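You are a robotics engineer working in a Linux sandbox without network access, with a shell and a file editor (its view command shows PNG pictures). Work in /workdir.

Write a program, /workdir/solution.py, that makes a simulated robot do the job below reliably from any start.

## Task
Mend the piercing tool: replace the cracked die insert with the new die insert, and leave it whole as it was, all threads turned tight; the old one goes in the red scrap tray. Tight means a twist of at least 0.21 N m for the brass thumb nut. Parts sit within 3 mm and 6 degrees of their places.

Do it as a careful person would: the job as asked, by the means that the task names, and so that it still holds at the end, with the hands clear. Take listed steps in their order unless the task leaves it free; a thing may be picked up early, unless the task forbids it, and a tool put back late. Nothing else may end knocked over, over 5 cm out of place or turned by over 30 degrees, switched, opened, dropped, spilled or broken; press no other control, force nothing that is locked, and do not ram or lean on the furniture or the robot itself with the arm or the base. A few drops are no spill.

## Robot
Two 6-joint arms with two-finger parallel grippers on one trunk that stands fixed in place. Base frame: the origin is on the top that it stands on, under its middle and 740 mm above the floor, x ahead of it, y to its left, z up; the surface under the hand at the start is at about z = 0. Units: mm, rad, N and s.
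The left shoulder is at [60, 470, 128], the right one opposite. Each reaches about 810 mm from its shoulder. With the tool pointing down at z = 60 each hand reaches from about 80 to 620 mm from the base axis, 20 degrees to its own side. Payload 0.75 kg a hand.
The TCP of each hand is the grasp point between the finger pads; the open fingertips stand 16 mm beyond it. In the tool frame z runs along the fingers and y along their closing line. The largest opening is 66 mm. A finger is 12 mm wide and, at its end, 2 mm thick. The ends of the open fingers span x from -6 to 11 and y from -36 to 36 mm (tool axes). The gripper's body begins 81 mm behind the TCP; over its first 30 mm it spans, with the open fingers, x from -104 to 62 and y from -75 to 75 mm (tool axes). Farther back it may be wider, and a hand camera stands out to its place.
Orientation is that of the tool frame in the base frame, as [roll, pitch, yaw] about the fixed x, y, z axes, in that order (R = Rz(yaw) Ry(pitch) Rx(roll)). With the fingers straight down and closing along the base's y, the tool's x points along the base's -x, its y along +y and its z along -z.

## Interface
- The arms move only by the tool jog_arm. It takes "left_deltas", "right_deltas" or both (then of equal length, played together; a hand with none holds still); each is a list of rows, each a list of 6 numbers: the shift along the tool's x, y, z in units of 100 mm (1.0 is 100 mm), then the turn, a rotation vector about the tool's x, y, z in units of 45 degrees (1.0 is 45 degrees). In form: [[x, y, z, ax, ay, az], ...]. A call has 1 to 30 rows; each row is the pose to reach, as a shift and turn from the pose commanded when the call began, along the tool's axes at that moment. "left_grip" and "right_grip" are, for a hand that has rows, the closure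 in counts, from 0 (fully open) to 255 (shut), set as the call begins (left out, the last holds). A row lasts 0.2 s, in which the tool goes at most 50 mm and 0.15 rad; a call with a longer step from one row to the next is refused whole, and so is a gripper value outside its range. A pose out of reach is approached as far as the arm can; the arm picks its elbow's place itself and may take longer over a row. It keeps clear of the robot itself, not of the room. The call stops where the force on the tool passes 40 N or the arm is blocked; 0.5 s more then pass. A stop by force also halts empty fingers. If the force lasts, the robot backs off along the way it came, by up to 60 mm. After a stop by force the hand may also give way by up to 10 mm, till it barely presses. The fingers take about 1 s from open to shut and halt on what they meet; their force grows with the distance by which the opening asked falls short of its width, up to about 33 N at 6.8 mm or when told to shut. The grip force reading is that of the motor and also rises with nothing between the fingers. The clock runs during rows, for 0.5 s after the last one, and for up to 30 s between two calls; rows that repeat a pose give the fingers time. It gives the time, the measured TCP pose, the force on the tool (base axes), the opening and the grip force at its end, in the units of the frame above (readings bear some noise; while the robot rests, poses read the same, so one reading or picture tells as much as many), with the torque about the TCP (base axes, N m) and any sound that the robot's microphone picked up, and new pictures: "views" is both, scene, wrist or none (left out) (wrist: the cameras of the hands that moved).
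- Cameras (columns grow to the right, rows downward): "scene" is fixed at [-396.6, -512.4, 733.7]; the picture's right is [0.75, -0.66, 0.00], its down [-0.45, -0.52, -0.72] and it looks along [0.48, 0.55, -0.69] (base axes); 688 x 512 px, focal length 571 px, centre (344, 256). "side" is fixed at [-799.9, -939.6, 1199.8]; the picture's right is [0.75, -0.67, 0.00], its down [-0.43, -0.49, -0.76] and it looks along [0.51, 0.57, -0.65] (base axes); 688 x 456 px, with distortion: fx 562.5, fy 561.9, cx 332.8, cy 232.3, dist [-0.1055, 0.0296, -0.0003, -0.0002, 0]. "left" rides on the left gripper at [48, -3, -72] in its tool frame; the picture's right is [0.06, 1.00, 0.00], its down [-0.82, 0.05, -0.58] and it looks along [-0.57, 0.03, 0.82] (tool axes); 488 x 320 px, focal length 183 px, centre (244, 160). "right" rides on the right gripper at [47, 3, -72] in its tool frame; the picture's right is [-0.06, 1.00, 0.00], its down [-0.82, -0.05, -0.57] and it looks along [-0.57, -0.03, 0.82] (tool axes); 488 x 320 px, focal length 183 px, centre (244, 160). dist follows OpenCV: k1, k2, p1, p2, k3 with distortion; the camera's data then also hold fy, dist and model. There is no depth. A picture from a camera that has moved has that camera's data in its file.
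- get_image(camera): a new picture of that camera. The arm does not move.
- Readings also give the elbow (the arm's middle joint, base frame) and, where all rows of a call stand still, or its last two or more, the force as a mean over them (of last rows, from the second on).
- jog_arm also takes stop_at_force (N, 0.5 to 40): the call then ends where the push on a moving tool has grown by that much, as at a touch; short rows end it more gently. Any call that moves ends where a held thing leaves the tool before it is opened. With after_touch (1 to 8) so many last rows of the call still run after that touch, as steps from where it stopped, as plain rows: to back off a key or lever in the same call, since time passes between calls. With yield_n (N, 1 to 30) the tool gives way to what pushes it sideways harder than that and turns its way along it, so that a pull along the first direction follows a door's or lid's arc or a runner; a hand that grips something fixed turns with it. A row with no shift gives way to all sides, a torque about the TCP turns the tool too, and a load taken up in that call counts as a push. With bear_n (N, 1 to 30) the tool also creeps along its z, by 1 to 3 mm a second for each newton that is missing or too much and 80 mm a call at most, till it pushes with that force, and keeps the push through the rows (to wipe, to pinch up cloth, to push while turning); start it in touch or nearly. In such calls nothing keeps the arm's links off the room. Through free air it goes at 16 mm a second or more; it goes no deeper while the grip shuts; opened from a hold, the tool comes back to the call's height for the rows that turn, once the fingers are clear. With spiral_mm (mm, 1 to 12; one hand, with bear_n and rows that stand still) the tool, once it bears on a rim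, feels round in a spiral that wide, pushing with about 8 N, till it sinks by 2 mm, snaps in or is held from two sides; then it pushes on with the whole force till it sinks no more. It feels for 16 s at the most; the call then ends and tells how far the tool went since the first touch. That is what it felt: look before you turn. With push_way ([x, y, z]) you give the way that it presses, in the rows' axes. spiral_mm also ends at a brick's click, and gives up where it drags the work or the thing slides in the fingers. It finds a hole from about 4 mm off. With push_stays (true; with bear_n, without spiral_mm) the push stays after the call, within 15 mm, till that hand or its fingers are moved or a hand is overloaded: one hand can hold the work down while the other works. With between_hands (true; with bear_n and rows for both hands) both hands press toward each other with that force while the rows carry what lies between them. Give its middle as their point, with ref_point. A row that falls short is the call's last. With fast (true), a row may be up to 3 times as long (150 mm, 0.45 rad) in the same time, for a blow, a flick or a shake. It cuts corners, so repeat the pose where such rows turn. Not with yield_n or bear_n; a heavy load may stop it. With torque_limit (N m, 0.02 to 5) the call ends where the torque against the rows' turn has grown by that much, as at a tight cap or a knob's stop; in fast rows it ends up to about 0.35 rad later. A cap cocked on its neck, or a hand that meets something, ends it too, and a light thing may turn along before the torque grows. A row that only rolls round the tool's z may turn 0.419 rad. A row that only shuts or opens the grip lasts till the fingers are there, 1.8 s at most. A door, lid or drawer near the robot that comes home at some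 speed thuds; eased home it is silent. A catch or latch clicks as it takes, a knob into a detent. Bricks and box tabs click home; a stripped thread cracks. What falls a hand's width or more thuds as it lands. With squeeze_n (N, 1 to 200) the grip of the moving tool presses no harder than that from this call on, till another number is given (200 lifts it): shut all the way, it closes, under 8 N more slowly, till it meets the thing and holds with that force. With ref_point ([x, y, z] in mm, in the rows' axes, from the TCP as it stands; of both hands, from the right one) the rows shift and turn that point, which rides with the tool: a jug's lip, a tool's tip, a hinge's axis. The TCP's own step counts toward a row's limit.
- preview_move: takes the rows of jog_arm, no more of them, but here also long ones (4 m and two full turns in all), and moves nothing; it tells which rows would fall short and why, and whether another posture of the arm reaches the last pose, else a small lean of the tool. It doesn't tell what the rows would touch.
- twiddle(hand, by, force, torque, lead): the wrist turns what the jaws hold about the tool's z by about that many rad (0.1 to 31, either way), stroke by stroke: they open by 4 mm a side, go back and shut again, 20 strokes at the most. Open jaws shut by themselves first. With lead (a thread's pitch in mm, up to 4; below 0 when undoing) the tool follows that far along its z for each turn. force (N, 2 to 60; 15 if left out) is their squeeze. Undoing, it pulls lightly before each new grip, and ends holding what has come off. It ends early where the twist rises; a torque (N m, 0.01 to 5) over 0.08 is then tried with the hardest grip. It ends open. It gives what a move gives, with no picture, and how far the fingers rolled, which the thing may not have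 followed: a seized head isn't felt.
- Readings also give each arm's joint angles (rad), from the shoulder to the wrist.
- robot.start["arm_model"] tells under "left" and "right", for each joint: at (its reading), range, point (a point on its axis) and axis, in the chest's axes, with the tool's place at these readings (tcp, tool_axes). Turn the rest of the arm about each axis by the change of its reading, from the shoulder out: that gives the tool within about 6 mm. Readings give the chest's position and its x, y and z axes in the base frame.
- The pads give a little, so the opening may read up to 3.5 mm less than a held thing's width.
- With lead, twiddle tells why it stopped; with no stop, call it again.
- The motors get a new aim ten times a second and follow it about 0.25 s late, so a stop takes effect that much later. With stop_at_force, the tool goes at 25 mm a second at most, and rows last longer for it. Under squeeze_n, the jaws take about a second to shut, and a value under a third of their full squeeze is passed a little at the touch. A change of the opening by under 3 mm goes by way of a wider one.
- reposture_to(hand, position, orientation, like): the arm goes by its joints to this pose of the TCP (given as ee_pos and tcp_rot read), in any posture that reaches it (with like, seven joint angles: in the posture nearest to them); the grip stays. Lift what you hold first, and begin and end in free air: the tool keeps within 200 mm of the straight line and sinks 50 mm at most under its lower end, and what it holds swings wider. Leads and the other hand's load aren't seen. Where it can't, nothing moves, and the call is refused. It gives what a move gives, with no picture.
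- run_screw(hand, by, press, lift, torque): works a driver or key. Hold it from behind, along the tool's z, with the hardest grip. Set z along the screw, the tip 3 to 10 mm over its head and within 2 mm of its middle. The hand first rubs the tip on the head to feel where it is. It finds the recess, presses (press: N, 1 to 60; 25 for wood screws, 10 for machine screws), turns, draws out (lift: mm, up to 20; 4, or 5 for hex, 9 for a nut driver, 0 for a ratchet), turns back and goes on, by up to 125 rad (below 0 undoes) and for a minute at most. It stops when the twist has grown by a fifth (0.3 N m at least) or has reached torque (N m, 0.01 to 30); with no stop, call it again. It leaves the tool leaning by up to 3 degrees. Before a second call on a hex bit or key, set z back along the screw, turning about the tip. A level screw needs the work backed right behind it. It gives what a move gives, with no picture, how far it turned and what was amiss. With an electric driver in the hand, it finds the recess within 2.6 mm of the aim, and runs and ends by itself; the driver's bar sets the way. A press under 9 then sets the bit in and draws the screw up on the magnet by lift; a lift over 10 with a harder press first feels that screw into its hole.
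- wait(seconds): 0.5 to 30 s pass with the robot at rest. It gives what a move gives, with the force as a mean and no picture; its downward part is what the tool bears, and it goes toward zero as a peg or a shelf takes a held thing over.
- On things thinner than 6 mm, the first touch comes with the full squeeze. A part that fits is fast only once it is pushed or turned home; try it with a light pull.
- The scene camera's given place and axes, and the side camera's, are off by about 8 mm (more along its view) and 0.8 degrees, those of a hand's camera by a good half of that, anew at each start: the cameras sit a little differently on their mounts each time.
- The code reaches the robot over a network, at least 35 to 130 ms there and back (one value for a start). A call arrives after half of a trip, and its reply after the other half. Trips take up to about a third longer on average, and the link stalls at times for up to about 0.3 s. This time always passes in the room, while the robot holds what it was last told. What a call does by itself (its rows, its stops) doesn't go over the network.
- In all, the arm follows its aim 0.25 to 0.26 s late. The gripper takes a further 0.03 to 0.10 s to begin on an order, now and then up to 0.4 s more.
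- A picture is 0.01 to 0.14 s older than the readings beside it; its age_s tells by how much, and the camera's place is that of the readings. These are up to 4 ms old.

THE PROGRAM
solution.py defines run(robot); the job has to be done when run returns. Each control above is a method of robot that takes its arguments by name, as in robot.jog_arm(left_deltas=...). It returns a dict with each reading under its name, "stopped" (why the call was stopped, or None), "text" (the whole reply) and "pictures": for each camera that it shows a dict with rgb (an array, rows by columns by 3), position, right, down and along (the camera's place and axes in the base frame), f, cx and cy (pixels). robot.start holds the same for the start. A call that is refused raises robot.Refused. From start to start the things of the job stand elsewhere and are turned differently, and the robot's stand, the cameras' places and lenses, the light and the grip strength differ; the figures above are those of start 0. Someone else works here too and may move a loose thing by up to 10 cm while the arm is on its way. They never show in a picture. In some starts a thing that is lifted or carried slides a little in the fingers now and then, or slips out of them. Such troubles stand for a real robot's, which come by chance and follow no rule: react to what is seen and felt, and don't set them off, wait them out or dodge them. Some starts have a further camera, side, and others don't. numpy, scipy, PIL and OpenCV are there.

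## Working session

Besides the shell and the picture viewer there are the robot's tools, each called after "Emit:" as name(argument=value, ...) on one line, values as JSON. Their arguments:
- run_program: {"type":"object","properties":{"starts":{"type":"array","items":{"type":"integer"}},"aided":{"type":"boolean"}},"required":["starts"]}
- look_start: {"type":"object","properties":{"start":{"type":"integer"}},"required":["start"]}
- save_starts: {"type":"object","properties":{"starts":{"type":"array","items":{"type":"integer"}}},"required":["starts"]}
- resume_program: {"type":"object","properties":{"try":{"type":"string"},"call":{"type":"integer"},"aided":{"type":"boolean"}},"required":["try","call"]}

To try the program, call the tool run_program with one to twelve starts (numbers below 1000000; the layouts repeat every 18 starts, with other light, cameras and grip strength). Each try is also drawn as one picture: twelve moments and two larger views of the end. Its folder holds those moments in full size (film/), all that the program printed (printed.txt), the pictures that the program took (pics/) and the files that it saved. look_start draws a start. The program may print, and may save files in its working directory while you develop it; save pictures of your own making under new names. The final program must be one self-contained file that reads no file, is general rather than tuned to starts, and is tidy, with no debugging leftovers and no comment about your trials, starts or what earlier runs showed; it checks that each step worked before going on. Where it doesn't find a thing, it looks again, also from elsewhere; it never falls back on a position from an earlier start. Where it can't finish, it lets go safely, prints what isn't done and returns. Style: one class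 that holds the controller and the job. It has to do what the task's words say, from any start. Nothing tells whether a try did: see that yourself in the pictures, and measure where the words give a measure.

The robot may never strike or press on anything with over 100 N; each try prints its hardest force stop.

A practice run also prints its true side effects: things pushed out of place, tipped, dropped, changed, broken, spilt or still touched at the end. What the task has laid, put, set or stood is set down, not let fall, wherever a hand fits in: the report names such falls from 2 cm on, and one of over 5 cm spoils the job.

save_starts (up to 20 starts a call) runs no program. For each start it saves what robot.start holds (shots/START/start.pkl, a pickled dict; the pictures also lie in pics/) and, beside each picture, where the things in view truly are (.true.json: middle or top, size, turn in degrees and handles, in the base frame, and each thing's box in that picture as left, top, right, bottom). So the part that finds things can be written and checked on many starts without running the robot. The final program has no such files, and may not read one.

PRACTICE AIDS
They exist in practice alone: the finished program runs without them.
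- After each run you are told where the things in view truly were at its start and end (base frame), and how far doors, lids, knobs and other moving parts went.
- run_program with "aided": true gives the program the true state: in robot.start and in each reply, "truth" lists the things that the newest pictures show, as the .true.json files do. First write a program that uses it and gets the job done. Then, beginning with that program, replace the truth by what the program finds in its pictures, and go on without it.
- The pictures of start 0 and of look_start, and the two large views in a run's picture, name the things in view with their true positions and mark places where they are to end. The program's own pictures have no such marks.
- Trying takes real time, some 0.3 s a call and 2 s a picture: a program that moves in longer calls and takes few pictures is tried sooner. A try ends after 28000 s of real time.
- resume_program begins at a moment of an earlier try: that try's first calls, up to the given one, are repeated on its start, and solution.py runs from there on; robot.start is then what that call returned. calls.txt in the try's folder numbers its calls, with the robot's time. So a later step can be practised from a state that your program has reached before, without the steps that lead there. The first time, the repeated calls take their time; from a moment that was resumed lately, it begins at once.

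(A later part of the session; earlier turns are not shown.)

```bash
cd /workdir && wc -l src/*.py && cat src/e_parts.py src/i_see.py
```

```text
  201 src/a_geom.py
  174 src/b_fit.py
   40 src/c_fingers.py
   77 src/d_arm.py
   68 src/e_parts.py
  114 src/f_search.py
  236 src/g_control.py
   74 src/h_plan.py
  237 src/i_see.py
  407 src/j_job.py
    3 src/k_run.py
 1631 total
# ---------------------------------------------------------------- the things (origin under the middle)

PITCH = 1.25
LEAD = PITCH / (2 * np.pi)
THREAD = 7.0
STUDS = (-55.0, 55.0)
DOWELS = (-18.0, 18.0)
HEXAGON = 12.65 * np.c_[np.cos(np.arange(0.5, 6) * np.pi / 3), np.sin(np.arange(0.5, 6) * np.pi / 3)]
STUD = join(cylinder(11.05, 25, 47), cylinder(4.05, 47, 70.6), cylinder(3, 70.6, 73.2))
BASE = join(box(160, 89.5, 0, 23.5), hole(5.4, 25), *[placed(STUD, flat(x, 0)) for x in STUDS],
            *[box(22.4, 24.4, 0, 6, x) for x in (-91.2, 91.2)], *[hole(4.35, 9.4, x) for x in (-92.5, 92.5)])
INSERT = join(box(56, 36, 0, 18), hole(4.9, 18), *[hole(3, 18, x) for x in DOWELS])
PLATE = join(box(140, 36, 0, 12), hole(5.1, 12), *[hole(4.35, 12, x) for x in STUDS])
NUT = join(cylinder(9, 0, 5.7), cylinder(14.6, 5.7, 15.1), hole(4.2, 16), hole(4.2, 0))
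PUNCH = join(cylinder(4.5, 0, 15), cylinder(10.6, 15, 31.2), prism(HEXAGON, 31.2, 47), prism(0.825 * HEXAGON, 40, 49))
HOLDER = join(box(50, 50, 0, 19.6), hole(6, 19.6))
TRAY = prism([(x * 64 + 11 * np.cos(a), y * 44 + 11 * np.sin(a))
              for k, (x, y) in enumerate([(1, 1), (-1, 1), (-1, -1), (1, -1)])
              for a in (k + np.array([0, 0.5, 1])) * np.pi / 2], 1, 29.5)
TRAY.solids = [np.r_[TRAY.solids[0], [cut]]
               for cut in ((1, 0, 0, -72), (-1, 0, 0, -72), (0, 1, 0, -52), (0, -1, 0, -52), (0, 0, 1, 4))]

# The leaflet leans on its stand and shows eight blue drawings (place on the sheet, height, darkness).
LEAFLET = placed(prism([(-96, 0), (96, 0), (37, 265)], -210, 210), flat(0, 0, 0, np.pi / 2) @ pose(turn=(np.pi / 2, 0, 0)))
DRAWINGS = [(-143, 202, 40, 1.1), (-43, 187, 42, 0.45), (53, 177, 76, 0.45), (157, 195, 66, 0.5),
            (-150, 49, 52, 0.45), (-50, 51, 54, 0.45), (52, 70, 52, 1.1), (155, 67, 44, 1.1)]
SHEET = np.mgrid[-200:201:10, 10:241:10, 0:1].reshape(3, -1).T
INK = sum(darkness * np.exp(-norm((SHEET[:, :2] - (x, y)) @ [[1, 0.25], [0, 1]] / (44, height / 2)) ** 4)
          for x, y, height, darkness in DRAWINGS)
INK_SPOTS = apply(pose((0, -96, 2), (1.107, 0, 0)), SHEET)

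# Lower and upper bounds of warmth, greenness and brightness.
BLUE = ((-3, -0.4, -2.2), (-0.3, 0.4, 0.1))
PALE_BLUE = ((-3, -0.25, -2.2), (-0.14, 0.2, 0.1))
RED = ((0.5, -2, -2), (4, -0.2, 0.1))
BRASS = ((0.3, 0.02, -2), (4, 1.5, 0.5))
BROWN = ((0.1, -0.4, -2.2), (1.2, 0.1, -0.2))
SLATE = ((-0.3, -0.2, -1.8), (0.12, 0.05, -0.2))
DARK = ((-0.3, -0.2, -3), (0.2, 0.15, -0.45))
BLACK = ((-0.15, -0.2, -4), (0.3, 0.2, -0.85))
STEEL = ((-0.25, -0.12, -0.85), (0.12, 0.12, 0.6))
PAPER = ((-0.15, -0.15, -0.8), (0.25, 0.15, 0.5))


def make_thing(name, shape, colour, folds, tilts=(), coloured=0.35, **handling):
    """Tilts (degrees about x and y) are the ways it may lie after a fall; so much of it is seen to be coloured."""
    return Record(name=name, shape=shape, colour=colour, symmetry=2 * np.pi / folds, height=shape.edges[:, 2].max(),
                  stances=[grounded(shape, np.r_[tilt, 0] * DEG) for tilt in ((0, 0), *tilts)],
                  coloured=coloured, T=None, last=None, sure=False, seated=False, fallen=False, host=None, tried=[], **handling)


def make_parts():
    """Each part with its seat in the tool, the pins that guide it there over its lead, and how it is gripped."""
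    toppled, propped = [(0, 90), (0, 180)], [(0, 15), (0, 30)]
    punch = make_thing("punch", PUNCH, RED, 6, toppled, 0.1, seat=flat(0, 0, 44), lead=15, pins=(0,), fits=(0,),
                       grip=45.5, grasps=range(30, 360, 60), weight=1.0)
    nuts = [make_thing(which + " thumb nut", NUT, BRASS, 360, toppled + [(0, 45), (0, 135)], seat=flat(x, 0, 59), lead=7,
                       pins=(0,), fits=range(0, 360, 30), grip=18.5, grasps=range(0, 360, 30), weight=0.6,
                       rise=0.0, engaged=THREAD + 1.4)
            for which, x in zip(("first", "second"), STUDS)]
    plate = make_thing("stripper plate", PLATE, SLATE, 2, propped, seat=flat(0, 0, 47), lead=26, pins=STUDS, fits=(0,),
                       grip=18, grasps=(0, 180), weight=4.6)
    old, new = (make_thing(which + " die insert", INSERT, colour, 2, propped + [(90, 0)], seat=flat(0, 0, 25), lead=9,
                           pins=DOWELS, fits=(0, 180), grip=20, grasps=(0, 180), weight=2.7)
                for which, colour in (("cracked", BROWN), ("new", STEEL)))
    return punch, nuts, plate, old, new


    # ------------------------------------------------------------ seeing

    def mask_robot(self, view, arms):
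        shapes = MAST + [placed(shape, flat(*arm.shoulder[:2])) for shape in ARM_FOOT for arm in self.arms]
        for shape in shapes:
            cover(view, apply(inv(view.T), shape.edges[::4, :3]))
        for arm in arms:
            body = posture(arm.chain, self.tcp(arm)[None], hand_balls(arm.opening))
            for centre, radius in zip(apply(inv(view.T), body.centres[0]), body.radii):
                cover(view, centre + radius * ROUND)

    def aim(self, view, shape, least):
        """Correct a fixed camera's pose, for all its views, on a shape whose place is known. The best match counts."""
        camera = view.camera
        found = register(view, shape, inv(camera.given), np.eye(4), CAMERA_SPREAD, reach=30)
        if found.score - least > camera.match and found.support > 60:
            camera.T[:], camera.match = inv(found.T), found.score - least

    def fixed_view(self, camera, reply):
        view = make_view(reply["pictures"][camera.name])
        view.camera, view.T, view.field = camera, camera.T, ((200, 0), 500)
        self.aim(view, join(*MAST), 0.7)
        self.mask_robot(view, self.arms)
        return view

    def fixed_views(self):
        return [self.fixed_view(camera, self.robot.get_image(camera=camera.name)) for camera in self.cameras]

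    def hand_view(self, arm, reply):
        """A picture of a hand's camera; the first ones tell from the open fingers how it sits on the hand."""
        view = make_view(reply["pictures"][arm.name])
        if len(arm.mounts) < 5 and arm.opening > 60:
            arm.mounts.append(fit_fingers(view, arm.nominal, arm.opening))
            best = max(arm.mounts, key=lambda found: found.score)
            if best.score > 0.75:
                alike = [found.change for found in arm.mounts if norm(found.change - best.change) < 2]
                arm.mount = arm.nominal @ inv(pose(*np.median(alike, 0).reshape(2, 3)))
        view.T = self.tcp(arm) @ arm.mount
        view.field = (view.T[:2, 3] + 0.5 * view.T[2, 3] * view.T[:2, 2], 1.3 * view.T[2, 3])
        mask_fingers(view, arm.mount, arm.opening)
        self.mask_robot(view, [other for other in self.arms if other is not arm])
        return view

    def blockers(self, view, thing):
        return [(other.shape, inv(view.T) @ self.place_of(other)) for other in self.others(thing) if other.sure]

    def look(self, arm):
        """Take a picture with a hand's camera; where it shows the tool, it tells the hand's true pose."""
        view = self.hand_view(arm, self.robot.get_image(camera=arm.name))
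        view.located, view.match = False, 0.0
        if self.tool.T is not None:
            hand, H = self.tcp(arm), self.error_map(arm, arm.q)
            spread = 2.5 * np.sqrt(np.diag(H @ arm.doubt @ H.T)) + 2 * DRIFT_SPREAD
            found = register(view, self.tool.shape, inv(view.T) @ self.tool.T, inv(view.T) @ pose(hand[:3, 3]),
                             spread, self.blockers(view, self.tool), 20 if arm.located else 45)
            view.match = found.score
            if found.score > 0.6 and found.support > 90:
                miss = difference(self.tool.T @ inv(arm.mount @ found.T), hand)
                if not self.tool.sure and norm(miss[:2]) > 14:
                    # More than an arm is ever off: the far picture has misplaced the tool.
                    self.tool.T = shifted(self.tool.T, -miss[:3] * (1, 1, 0))
                    miss[:2] = 0
                info = 0.3 * min(found.support / 300, 1) ** 2 * found.info + np.diag(0.01 / spread ** 2)
                noise = np.linalg.inv(info) + np.diag(DRIFT_SPREAD ** 2) / 10
                gain = arm.doubt @ H.T @ np.linalg.inv(H @ arm.doubt @ H.T + noise)
                arm.errors = arm.errors + gain @ miss
                arm.doubt = arm.doubt - gain @ H @ arm.doubt
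                view.T = self.tcp(arm) @ arm.mount
                view.located = arm.located = True
        return view

    def confirm(self, arm, view):
        """Before a hand goes down on the tool, its picture has to match the tool; else its pose is found anew."""
        if view.match < 0.6:
            arm.located, arm.doubt = False, np.diag(ERROR_SPREAD ** 2)
            raise InterruptedError("the %s hand's camera doesn't show the tool where it should be" % arm.name)

    def measure(self, view, thing):
        """Correct a thing's place from a near picture. Returns whether it shows the thing about there."""
        bottom, propped = bounds(thing.shape, thing.T)[0, 2], np.abs(thing.T[2, :3]).max() < 0.999
        T = raised(thing.T, -bottom * (bottom < 2.5))
        spread = (10, 10, 1.5 if bottom < 2.5 else 3, *leeway(thing, T, 0.05 if propped else 0.004))
        found = register(view, thing.shape, inv(view.T) @ T, inv(view.T) @ pose(T[:3, 3]), spread,
                         self.blockers(view, thing), 30)
        if found.score < 0.6 or found.support < 25:
            return False
        thing.T = squared(thing.shape, view.T @ found.T, 3 * DEG)
        return True

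    def inspect(self, arm):
        """Look how the load sits in the fingers, and whether it has slid in them."""
        view, part, back = self.look(arm), arm.load, inv(arm.mount)
        steady, slid = (register(view, part.shape, back @ part.in_hand, back @ pose(PAD), spread)
                        for spread in ((1.5, 0.5, 0.6, 0.004, 0.006, 0.01), (4, 0.7, 4, 0.004, 0.12, 0.01)))
        found = slid if slid.score > steady.score + 0.04 else steady
        if found.score > 0.5:
            part.in_hand = arm.mount @ found.T
        return view

    def spot_leaflet(self, views, weight):
        for found in map(search_leaflet, views):
            if found.merit > 0.64 / min(weight, 1) and found.merit * weight > self.leaflet.merit:
                self.leaflet.merit, self.leaflet.T = found.merit * weight, found.T

    def sightings(self, view, thing):
        """The places in a view where the thing seems to stand on the table and no other is known to."""
        for found in search(view, thing, np.eye(4), *view.field, self.blockers(view, thing)):
            T = inv(view.T) @ upright(raised(found.T, -found.T[2, 3]))
            T = view.T @ fit(view, thing.shape, T, T, (20, 20, 0.1, 0.001, 0.001, 0.1), begin=inv(view.T) @ found.T).T
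            middle = apply(T, [(0, 0, thing.height / 2)])
            taken = any(clearance(other.shape, other.T, middle) < 5 for other in self.others(thing))
            if found.merit > 0.5 and found.support > 10 and not taken:
                yield Record(merit=found.merit, T=upright(T))

    def plausible(self, part, T):
        """Whether a part at T rests on something, and isn't sunk in it."""
        points = apply(T, part.shape.edges[:, :3])
        gaps = np.min([points[:, 2]] + [clearance(one.shape, one.T, points) for one in self.others(part)], 0)
        least, low, high = np.percentile(gaps, (0, 25, 75))
        return least < 6 and low > -5 and high > 4

    def traces(self, view, part, near):
        """The places in a view where a fallen part seems to lie: any way up, on the table or on something near by."""
        for twin in self.parts:
            if twin.colour is part.colour and twin is not part:
                cover(view, apply(inv(view.T) @ self.place_of(twin), twin.shape.edges[:, :3]))
        for stance, z in itertools.product(part.stances, (0, 22, 44, 66)):
            field = (near[:2, 3], 110) if z else view.field
            for found in search(view, part, raised(stance, z), *field, self.blockers(view, part), 3):
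                if found.merit > 0.45 and found.support > 10 and self.plausible(part, found.T):
                    yield found

    def rating(self, views, part, T):
        """How well the views agree that a part is at T."""
        scores = []
        for view in views:
            seen = inv(view.T) @ T
            found = fit(view, part.shape, seen, seen, (2, 2, 2, 0.01, 0.01, 0.03), self.blockers(view, part))
            scores.append(found.score * min(found.support / 50, 1) ** 0.3)
        return (min(scores) + np.mean(scores)) / 2

    def recognise(self, views, part):
        """Tell from near pictures, taken from two sides, how a fallen part lies. Returns whether they show it."""
        offers = [(0.6, None)]
        for guess in [found.T for view in views for found in self.traces(view, part, part.T)]:
            T = fit_jointly(views, part.shape, guess, (8, 8, 8, *leeway(part, np.eye(4), 0.15)), lambda view: self.blockers(view, part))
            level = squared(part.shape, T, 15 * DEG)
            offers += [(self.rating(views, part, one) + bonus, one) for one, bonus in ((T, 0), (level, 0.04 * (level is not T)))
                       if self.plausible(part, one)]
        T = max(offers, key=lambda offer: offer[0])[1]
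        part.T = part.T if T is None else T
        return T is not None

    def free_arms(self):
        return [arm for arm in self.arms if arm.load] or self.arms

    def visit(self, thing, arms):
        """Look at a thing from near by, from two sides if need be. Returns whether it is there."""
        views, top = [], bounds(thing.shape, thing.T)[1, 2]
        best_sight = (0, 0, 1) if thing.fallen else (0, -0.26, 0.966)
        for _ in range(2):
            offers = []
            for arm in arms:
                poses = np.array([hand_at(thing.T[0, 3] + x, thing.T[1, 3] + y, top + z, yaw * DEG)
                                  for x in range(-80, 81, 40) for y in range(-80, 81, 40) for z in (50, 85)
                                  for yaw in range(0, 360, 45)])
                sight = unit(np.array([apply(inv(T @ arm.mount), thing.T[:3, 3]) for T in poses]))
                merit = self.comfort(arm, poses, self.present_balls(arm) + (0, 0, 0, 10))
                merit += (merit > 0) * (0.05 * poses[:, 2, 3] - 40 * norm(sight - best_sight))
                for view in views:
                    apart = norm(unit((poses @ arm.mount - thing.T)[:, :3, 3]) - unit((view.T - thing.T)[:3, 3]))
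                    merit += (merit > 0) * (50 * np.minimum(apart, 0.7) - 3 * arm.resting)
                offers.append((merit.max(), poses[merit.argmax()], arm))
            merit, seen_from, arm = max(offers, key=lambda offer: offer[0])
            if merit < 0:
                return False
            if thing is not self.tool or not thing.sure:
                self.use(arm)
            self.travel(arm, seen_from)
            views.append(self.look(arm))
            if views[-1].located if thing is self.tool else not thing.fallen and self.measure(views[-1], thing):
                return True
        return thing.fallen and self.recognise(views, thing)

    def roam(self, near=None):
        """Pictures from all over the table, those near a given place first."""
        stops = [(arm, flat(*arm.shoulder[:2], 0, -np.sign(arm.shoulder[1]) * bearing * DEG) @ hand_at(reach, 0, 0, np.pi))
                 for arm in self.free_arms() for bearing in (25, 55, 85, 110) for reach in (270, 430)]
        if near is not None:
            stops.sort(key=lambda stop: norm((stop[1] - near)[:2, 3]))
        for arm, T in stops:
            poses = [raised(T, z) @ flat(0, 0, 0, turn) for z in (190, 140, 315) for turn in (0, -1.2, 1.2)]
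            balls = self.present_balls(arm)
            body = self.room(arm, poses, balls)
            clear = (body.gap > 0.8 * MARGIN) & (body.behind == 0) & (body.spare > 4)
            if clear.any():
                self.use(arm)
                self.travel(arm, poses[clear.argmax()])
                yield self.look(arm)

    def locate(self, thing, views=None):
        """Find a thing: first in the fixed cameras' pictures, then from the hands; make sure of it from near by."""
        last = thing.last = thing.last if thing.T is None else thing.T
        tried, thing.T, thing.sure = [], None, False
        for group in itertools.chain([views or self.fixed_views()], ([view] for view in self.roam(last))):
            found = [one for view in group
                     for one in (self.traces(view, thing, last) if thing.fallen else self.sightings(view, thing))]
            found.sort(key=lambda one: (0 if last is None else norm((one.T - last)[:2, 3]) / 1000) - one.merit)
            for one in found[:4] + ([Record(T=last)] if thing.fallen else []):
                if all(norm((one.T - T)[:2, 3]) > (50 if thing.fallen else 10) for T in tried):
                    tried.append(one.T)
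                    thing.T = one.T
                    thing.sure = self.visit(thing, self.free_arms())
                    if thing.sure:
                        return
                    thing.T = None
        raise RuntimeError("the %s is nowhere to be seen" % thing.name)

    def survey(self):
        start = self.robot.start
        views = [self.fixed_view(camera, start) for camera in self.cameras]
        self.spot_leaflet(views, 1.0)
        self.spot_leaflet([self.hand_view(arm, start) for arm in self.arms], 0.9)
        self.withdraw()
        views += self.fixed_views()
        self.spot_leaflet(views[len(self.cameras):], 1.0)
        self.leaflet.wanted = False
        self.locate(self.tool, [view for view in views if view.camera.match] or views)
        doubtful = [view for view in views if view.camera.match < 0.1]
        for view in doubtful:
            self.aim(view, placed(self.tool.shape, self.tool.T), 0.6)
        self.spot_leaflet([view for view in doubtful if view.camera.match], 1.05)
        for thing in (self.tray, self.holder, self.new):
            self.locate(thing, views)
        for part in self.parts:
            part.sure = True
```

```bash
cd /workdir && cat src/j_job.py src/k_run.py
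```

```text
    # ------------------------------------------------------------ handling parts

    def best_place(self, arm, part, in_hand, host):
        """The best of the poses in which a part may be put on a host, and the length of its lead there."""
        if host is self.tool:
            seat = raised(part.seat, THREAD * (part.shape is NUT))
            places = [host.T @ seat @ flat(0, 0, 0, turn * DEG) for turn in part.fits]
        elif host is self.holder:
            places = [host.T @ flat(0, 0, 5, turn * DEG) for turn in range(0, 360, 30)]
        else:
            places = [host.T @ flat(x, 0, 4, turn * DEG) for x in (0, -20, 20) for turn in range(0, 360, 45)]
        lead = 0 if host is self.tray else part.lead
        merit = self.comfort(arm, places @ inv(in_hand), self.balls(width_in(part, in_hand) + PLAY, part, in_hand),
                             (part, host), (0, max(lead + 10, 25) if lead else 40))
        return Record(merit=merit.max(), T=places[merit.argmax()], lead=lead)

    def best_spot(self, arm, hand_over):
        """The best free spot on the table for the load, as near to upright as it can be set down."""
        part, in_hand = arm.load, arm.load.in_hand
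        opening, turn = width_in(part, in_hand) + PLAY, np.arctan2(in_hand[1, 0], -in_hand[1, 1]) / DEG
        spots = self.tool.T @ [flat(x, y, 0, yaw * DEG) for x in range(-150, 151, 25) for y in range(-195, 196, 15)
                               for yaw in range(0, 360, 90) if abs(x) > 110 or abs(y) > 70]
        for tilt in (0, 90, -90, 180)[part is self.punch:]:
            places = spots @ grounded(part.shape, -tilt * DEG * in_hand[1, :3])
            merit = self.comfort(arm, places @ inv(in_hand), self.balls(opening, part, in_hand), (part,), (0, 40))
            if merit.max() > 0:
                places, merit = places[merit > 0], merit[merit > 0]
                if hand_over:
                    leans = [lean for lean in RIGHTING_LEANS if 0 < abs(tilt) - abs(lean) < 60] or [0]
                    turns = (turn, turn + 180) if tilt or len(part.grasps) > 2 else part.grasps
                    grasps = [grasp_on(part, places[0], one, lean) for one in turns for lean in leans]
                    ahead = np.max([[self.comfort(one, places @ grasp, self.balls(opening), (part,), (0, 40))
                                     for one in self.arms] for grasp in grasps], 0)
                    merit = (merit + (ahead.max(0) if tilt else ahead.min(0))) / 2
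                merit -= 0.08 * norm((places - self.tool.T @ part.seat)[:, :2, 3])
                return Record(merit=merit.max(), T=places[merit.argmax()], lead=0)
        return Record(merit=-1)

    def best_grasp(self, part, host):
        """The arm and grasp that suit both where the part is and where it is to go, or else where it is."""
        T, offers = self.place_of(part), []
        turns, leans = (part.grasps, (0,)) if part.host else (sorted({0, 90, 180, 270, *part.grasps}), LEANS)
        for arm, turn in itertools.product(self.arms, turns):
            plumb = inv(grasp_on(part, np.eye(4), turn, 0))
            width = width_in(part, plumb)
            there = self.best_place(arm, part, plumb, host).merit if host else 1
            for lean in leans:
                grasp, key = grasp_on(part, T, turn, lean), (arm.name, turn, lean)
                merit = self.comfort(arm, [T @ grasp], self.balls(width + PLAY), (part, part.host), (0, 25))[0]
                cost = (2 * arm.resting + 15 * part.tried.count(key) + 20 * (turn not in part.grasps)
                        + 4 * abs(wrap(lean, 90)) ** 0.4 + 200 * abs(T @ grasp)[2, 1]
                        + (32 + 15 * len(part.tried)) * ((abs(lean) + 35) // 90))
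                if merit > 0 and width < WIDE_OPEN - 8:
                    offers.append(Record(merit=merit + there - cost, arm=arm, grasp=grasp, width=width, key=key,
                                         direct=there > 0 and not lean and turn in part.grasps))
        return max(offers, key=lambda offer: offer.merit, default=None)

    def shove(self, part):
        """Push a part that no hand can grasp along the table, to where the fingers have room."""
        points, offers = apply(part.T, part.shape.edges[:, :3]), []
        for arm, turn, side, length in itertools.product(self.arms, range(0, 360, 90), (1, -1), range(40, 161, 20)):
            yaw = yaw_of(part.T) + turn * DEG
            way = side * flat(0, 0, 0, yaw)[:3, 0]
            start = hand_at(*(points.mean(0) - way * (np.ptp(points @ way) / 2 + 20))[:2], points[:, 2].min() + 20, yaw)
            poses = [shifted(start, share * length * way) for share in np.linspace(0, 1, 5)]
            grasps = [shifted(upright(part.T), (length - 15) * way) @ hand_at(0, 0, part.grip, one * DEG) for one in part.grasps]
            balls = self.balls(6, part, inv(start) @ part.T)
            on_way = min(self.comfort(arm, poses, balls, (part,), (0, 25)).min(),
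                         self.comfort(arm, poses, balls + (0, 0, 0, 4), (part, self.tool)).min())
            after = max(self.comfort(one, grasps, self.balls(50), (part,), (0, 25)).max() for one in self.arms)
            if min(on_way, after) > 0:
                offers.append((on_way + after - 0.2 * length, arm, start, poses[-1]))
        if not offers:
            raise RuntimeError("no hand can get at the %s" % part.name)
        _, arm, start, end = max(offers, key=lambda offer: offer[0])
        self.use(arm)
        self.travel(arm, self.above(arm, start, 45))
        self.look(arm)
        self.grip(arm, 6)
        part.sure, part.T = False, shifted(part.T, 0.8 * (end - start)[:3, 3])
        self.move(arm, start, end, step=5)
        self.move(arm, self.above(arm, shifted(end, 10 * unit((start - end)[:3, 3])), 45))

    def above(self, arm, T, height):
        """The pose that high over T, or as high as the arm reaches."""
        poses = np.array([raised(T, h) for h in np.linspace(height, 0, 12)])
        return poses[np.argmax(posture(arm.chain, poses, GRIPPER).spare > 4)]

    def pick(self, part, offer):
        arm, grasp = offer.arm, offer.grasp
        part.tried.append(offer.key)
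        self.use(arm)
        for height in (45, 22):
            before = self.place_of(part)
            if height == 45:
                self.travel(arm, self.above(arm, before @ grasp, height))
            else:
                self.move(arm, raised(before @ grasp, height), opening=offer.width + PLAY)
            view = self.look(arm)
            if part.seated:
                self.confirm(arm, view)
            else:
                part.sure = self.measure(view, part)
                if not part.sure or norm((part.T - before)[:2, 3]) > 15:
                    raise InterruptedError("the %s isn't where it was" % part.name)
        part.T = self.place_of(part)
        goal = part.T @ grasp
        self.move(arm, raised(goal, 4), step=6)
        self.settle(arm, goal)
        if norm((goal - self.tcp(arm))[:3, 3]) > 4:
            part.sure = part.seated
            raise InterruptedError("the hand doesn't get down to the %s" % part.name)
        self.grip(arm, 0)
        if abs(arm.opening + 1 - offer.width) > 4:
            part.sure, part.fallen = part.seated, not part.seated
            raise InterruptedError("the fingers missed the %s" % part.name)
        part.in_hand = inv(grasp)
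        part.in_hand[[0, 2], 3] = (inv(self.tcp(arm)) @ part.T)[[0, 2], 3]
        self.set_seated(part, False)
        self.take_load(arm, part)
        self.lift(arm, part.lead if part.T[2, 3] > 20 or part.host is self.holder else 0)

    def lift(self, arm, lead):
        part, start = arm.load, self.tcp(arm)
        for height in np.arange(9, lead + 10, 8) if lead else ():
            if self.push(arm, raised(start, height), 1, 4.5) > 6.8:
                self.push(arm, start, -1, 2)
                self.let_go(arm)
                part.engaged = PITCH * (part.host is self.tool)
                raise InterruptedError("the %s sticks" % part.name)
        part.host = None
        self.move(arm, self.above(arm, start, lead + 22 if lead else 42))
        self.inspect(arm)

    def let_go(self, arm):
        part = arm.load
        self.take_load(arm, None)
        self.relax(arm)
        self.grip(arm, arm.opening + PLAY)
        self.move(arm, self.above(arm, self.tcp(arm), 42))

    def put(self, arm, host, hand_over=False):
        part = arm.load
        for _ in range(3):
            place = self.best_place(arm, part, part.in_hand, host) if host else self.best_spot(arm, hand_over)
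            if place.merit < 0:
                raise InterruptedError("there is no room to put the %s" % part.name)
            self.travel(arm, self.above(arm, place.T @ inv(part.in_hand), place.lead + 22 if place.lead else 42))
            view = self.inspect(arm)
            if host in (None, self.tool):
                break
            before = host.T
            if not self.measure(view, host):
                self.locate(host)
            elif norm((host.T - before)[:2, 3]) < 6:
                place.T = host.T @ inv(before) @ place.T
                break
        else:
            raise InterruptedError("the %s keeps moving" % host.name)
        if place.lead:
            self.mate(arm, host, inv(host.T) @ place.T)
        else:
            self.set_down(arm, place.T)
        part.host = host
        self.let_go(arm)
        part.T = squared(part.shape, part.T, 1)
        part.fallen = part.T[2, 2] < 0.5
        seen = self.measure(self.look(arm), part)
        if not seen or host is self.tool and norm((part.T - place.T)[:3, 3] * (1, 1, 0.7)) > 3.2:
            part.sure, part.fallen = False, True

    def park(self, arm):
        """Put the load where it can be grasped anew."""
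        part = arm.load
        stands = part is self.punch and self.best_place(arm, part, part.in_hand, self.holder).merit > 0
        self.put(arm, self.holder if stands else None, True)

    def set_down(self, arm, place):
        goal = place @ inv(arm.load.in_hand)
        self.move(arm, raised(goal, 8))
        for depth in (1, 4.5, 8, 11.5):
            self.move(arm, raised(goal, -depth), step=2.5, touching=True)
            if (self.tcp(arm) - goal)[2, 3] + depth > 1.8:
                return

    def mate(self, arm, host, seat):
        """Line the load up over its pins by sight, and lower it in steps, lightly, till it sits."""
        part = arm.load
        pins = np.outer(part.pins, (1, 0, 0))

        def hand(height, offset):
            return host.T @ seat @ pose(offset + height * UP) @ inv(part.in_hand)

        def misses():
            return apply(inv(host.T @ seat) @ self.place_of(part), pins) - pins

        for offset in np.r_[np.zeros((2, 3)), 1.2 * ROUND[::4]]:
            for gap in (13, 7):
                self.move(arm, hand(part.lead + gap, offset), step=4)
                view = self.inspect(arm)
                if host is self.tool:
                    self.confirm(arm, view)
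                else:
                    self.measure(view, host)
            for gap in (4.5, 3.5, 2.8, 2.2, 1.8):
                self.move(arm, hand(part.lead + gap, offset), step=2)
                if norm((misses() - offset)[:, :2]).max() < 0.55:
                    break
            start = raised(self.tcp(arm), -misses()[:, 2].mean())
            outward = unit((start[:3, 3] - arm.shoulder) * (1, 1, 0))
            start = shifted(start, outward * (outward @ (hand(0, offset) - start)[:3, 3]))
            for height in (*np.arange(part.lead - 4, 0, -5), -3):
                entering = height == part.lead - 4
                self.push(arm, raised(start, height), -1, 1.8 - min(height, 0), (1.4,) if entering else (1.4, 2.2, 2.2))
                if entering and len(pins) > 1:
                    self.inspect(arm)
                if misses()[:, 2].max() > max(height, 0) + 2.3:
                    break
            else:
                return
            self.move(arm, raised(self.tcp(arm), part.lead + 4 - misses()[:, 2].min()), step=3, touching=True)
        raise InterruptedError("the %s doesn't go into its place" % part.name)

    def recover(self):
        """After a mishap: put down what a hand still holds, or else open it and draw it back."""
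        for arm in self.arms:
            if not arm.resting:
                if not arm.load:
                    self.grip(arm, arm.opening + PLAY)
                hand = self.tcp(arm)
                self.move(arm, self.above(arm, hand, np.clip(125 - hand[2, 3], 5, 42)))
                if arm.load:
                    self.park(arm)

    def find_again(self, part):
        with contextlib.suppress(RuntimeError):
            self.locate(part)
        if not part.sure:
            part.fallen = True
            self.withdraw()
            self.locate(part)
        part.host = None
        if part.T[2, 2] > 0.99:
            if norm((part.T - self.tool.T @ part.seat)[:2, 3]) < 4:
                part.host = self.tool
            elif (np.abs(apply(inv(self.tray.T), part.T[:3, 3])) < (72, 52, 10)).all():
                part.host = self.tray
        part.engaged = PITCH * (part.host is self.tool)

    def bring(self, part, host):
        """Take a part to a host, or to the table; where no grasp will do for both ends, grasp it anew on the way."""
        for _ in range(6):
            if not part.sure:
                self.find_again(part)
            on_thread = part.shape is NUT and host is self.tool and part.T[2, 3] < part.seat[2, 3] + THREAD + 3
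            if part.host is host and (host is self.tray or on_thread):
                return
            if part.shape is NUT and part.engaged > 0:
                self.screw(part, -1)
            offer = self.best_grasp(part, self.holder if part is self.punch and part.fallen else host)
            if not offer:
                self.shove(part)
                continue
            self.pick(part, offer)
            if offer.direct:
                self.put(offer.arm, host)
            else:
                self.park(offer.arm)
            if part.sure and not part.fallen and part.host is host:
                self.set_seated(part, host is self.tool and part.shape is not NUT)
                part.tried.clear()
                return
        raise InterruptedError("the %s didn't get to its place" % part.name)

    # ------------------------------------------------------------ turning the nuts

    def best_strokes(self, nut):
        """The arm and the range of its wrist's turns that best reach round a nut."""
        turns, offers = np.arange(-150, 151, 15) * DEG, []
        for arm in self.arms:
            merit = self.comfort(arm, [self.at_nut(arm, nut, 0, turn) for turn in turns], self.balls(NUT_OPENING),
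                                 (nut, self.tool), (0, 25))
            offers += [(merit[first:last + 1].min() + 0.5 * (last - first), arm, turns[first], turns[last])
                       for first in range(len(turns)) for last in range(first + 6, min(first + 18, len(turns)))
                       if merit[first:last + 1].min() > 0]
        if not offers:
            raise RuntimeError("no hand can turn the %s" % nut.name)
        return max(offers, key=lambda offer: offer[0])[1:]

    def at_nut(self, arm, nut, height, turn):
        x, y, z = apply(self.tool.T, nut.seat[:3, 3])
        return hand_at(x, y, z + height + nut.grip + 1, np.arctan2(arm.shoulder[1] - y, arm.shoulder[0] - x) + turn)

    def gauge_nut(self, arm, nut):
        """Correct how far a nut has risen above its seat by what the open hand's camera sees."""
        nut.T = self.tool.T @ raised(nut.seat, nut.rise)
        view = self.look(arm)
        T = inv(view.T) @ nut.T
        found = fit(view, NUT, T, T, (0.2, 0.2, 3, 0.002, 0.002, 0.002), self.blockers(view, nut))
        nut.rise += found.change[2] * (found.score > 0.6)

    def check_hold(self, arm, nut):
        """Make sure that the fingers have the nut on its stud; one that is nearly free may have come off."""
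        off = norm((self.tcp(arm) - self.tool.T @ nut.seat)[:2, 3])
        if off > 9 or abs(arm.opening + 1 - width_in(nut, np.eye(4))) > 4.5:
            nut.fallen = nut.rise > THREAD - 2
            nut.sure = not nut.fallen
            raise InterruptedError("the fingers have no hold of the %s" % nut.name)

    def stroke(self, arm, nut, way, span):
        """Grip a nut, turn it by at most the span and let go of it. Returns the angle that was asked."""
        self.grip(arm, 0)
        self.check_hold(arm, nut)
        if way > 0 and nut.rise > THREAD - 0.8:
            self.move(arm, raised(self.tcp(arm), -1.5), touching=True)
        step, angle = (0.07, min(span - 0.8, 2)) if way > 0 and nut.rise < 1.6 else (0.35, span)
        snug = self.roll(arm, way * angle, way * angle * LEAD, step, torque_limit=0.18 if way > 0 else 1.5)["stopped"]
        self.check_hold(arm, nut)
        if way > 0 and snug and nut.rise < 2:
            self.set_seated(nut, self.tighten(arm))
        self.relax(arm)
        self.grip(arm, NUT_OPENING)
        return angle

    def screw(self, nut, way):
        """Turn a nut, stroke by stroke, down till it is tight (way 1) or up till it is free (way -1)."""
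        arm, low, high = self.best_strokes(nut)
        first, turned = high if way > 0 else low, 0.0
        self.use(arm)
        self.travel(arm, self.above(arm, self.at_nut(arm, nut, nut.rise, first), 41))
        self.confirm(arm, self.look(arm))
        self.set_seated(nut, False)
        nut.T = self.tool.T @ raised(nut.seat, nut.rise)
        self.move(arm, self.at_nut(arm, nut, nut.rise + 4, first), step=6, opening=NUT_OPENING)
        while not nut.seated:
            if turned * LEAD > 2.5 * THREAD:
                raise RuntimeError("the %s doesn't turn %s" % (nut.name, "tight" if way > 0 else "free"))
            self.gauge_nut(arm, nut)
            if way < 0 and nut.engaged < 0 and nut.rise > THREAD - 0.8:
                nut.rise, nut.T = THREAD, self.tool.T @ raised(nut.seat, THREAD)
                break
            self.settle(arm, self.at_nut(arm, nut, nut.rise, first))
            angle = self.stroke(arm, nut, way, high - low)
            last = self.wrist_turn(arm, self.tcp(arm))
            nut.rise = np.clip(nut.rise + (last - first) * LEAD, 0, THREAD)
            nut.engaged += way * angle * LEAD
            turned += angle
            if not nut.seated:
                # The open fingers turn back well above the stripper plate.
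                self.move(arm, self.at_nut(arm, nut, nut.rise + 4, last), step=4)
                self.roll(arm, last - first)
        self.move(arm, self.above(arm, self.tcp(arm), 42))

    def tighten(self, arm):
        """Turn on in small steps till the twist is well above what counts as tight."""
        for _ in range(32):
            self.roll(arm, 0.025)
            if arm.twist > TIGHT:
                return True
        return False

    # ------------------------------------------------------------ the job

    def steps(self):
        yield "find the tool, the tray, the holder and the new insert", self.survey
        yield "take the punch out", self.bring, self.punch, self.holder
        for nut in self.nuts:
            yield "take off the " + nut.name, self.bring, nut, None
        yield "take the stripper plate off", self.bring, self.plate, None
        yield "put the cracked insert in the scrap tray", self.bring, self.old, self.tray
        for part in (self.new, self.plate, *self.nuts, self.punch):
            yield "fit the " + part.name, self.fit_part, part
        yield "draw the hands back", self.withdraw

    def fit_part(self, part):
        self.bring(part, self.tool)
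        if part.shape is NUT:
            self.screw(part, 1)

    def withdraw(self):
        for arm in self.arms:
            self.rest(arm)

    def persist(self, step, *arguments):
        """Do a step; where it fails, put things right and try it again."""
        for attempt in range(8):
            try:
                if attempt:
                    self.recover()
                return step(*arguments)
            except (InterruptedError, ValueError, self.robot.Refused) as trouble:
                print("Trying again: %s." % trouble)
        raise RuntimeError("a step keeps failing")

    def work(self):
        steps = list(self.steps())
        try:
            while steps:
                self.persist(*steps[0][1:])
                steps.pop(0)
        except Exception as trouble:
            print("Stopped, because %s. Not done: %s." % (trouble, "; ".join(step[0] for step in steps)))
            for step in (self.recover, self.withdraw):
                with contextlib.suppress(RuntimeError):
                    self.persist(step)



def run(robot):
    Mender(robot).work()
```

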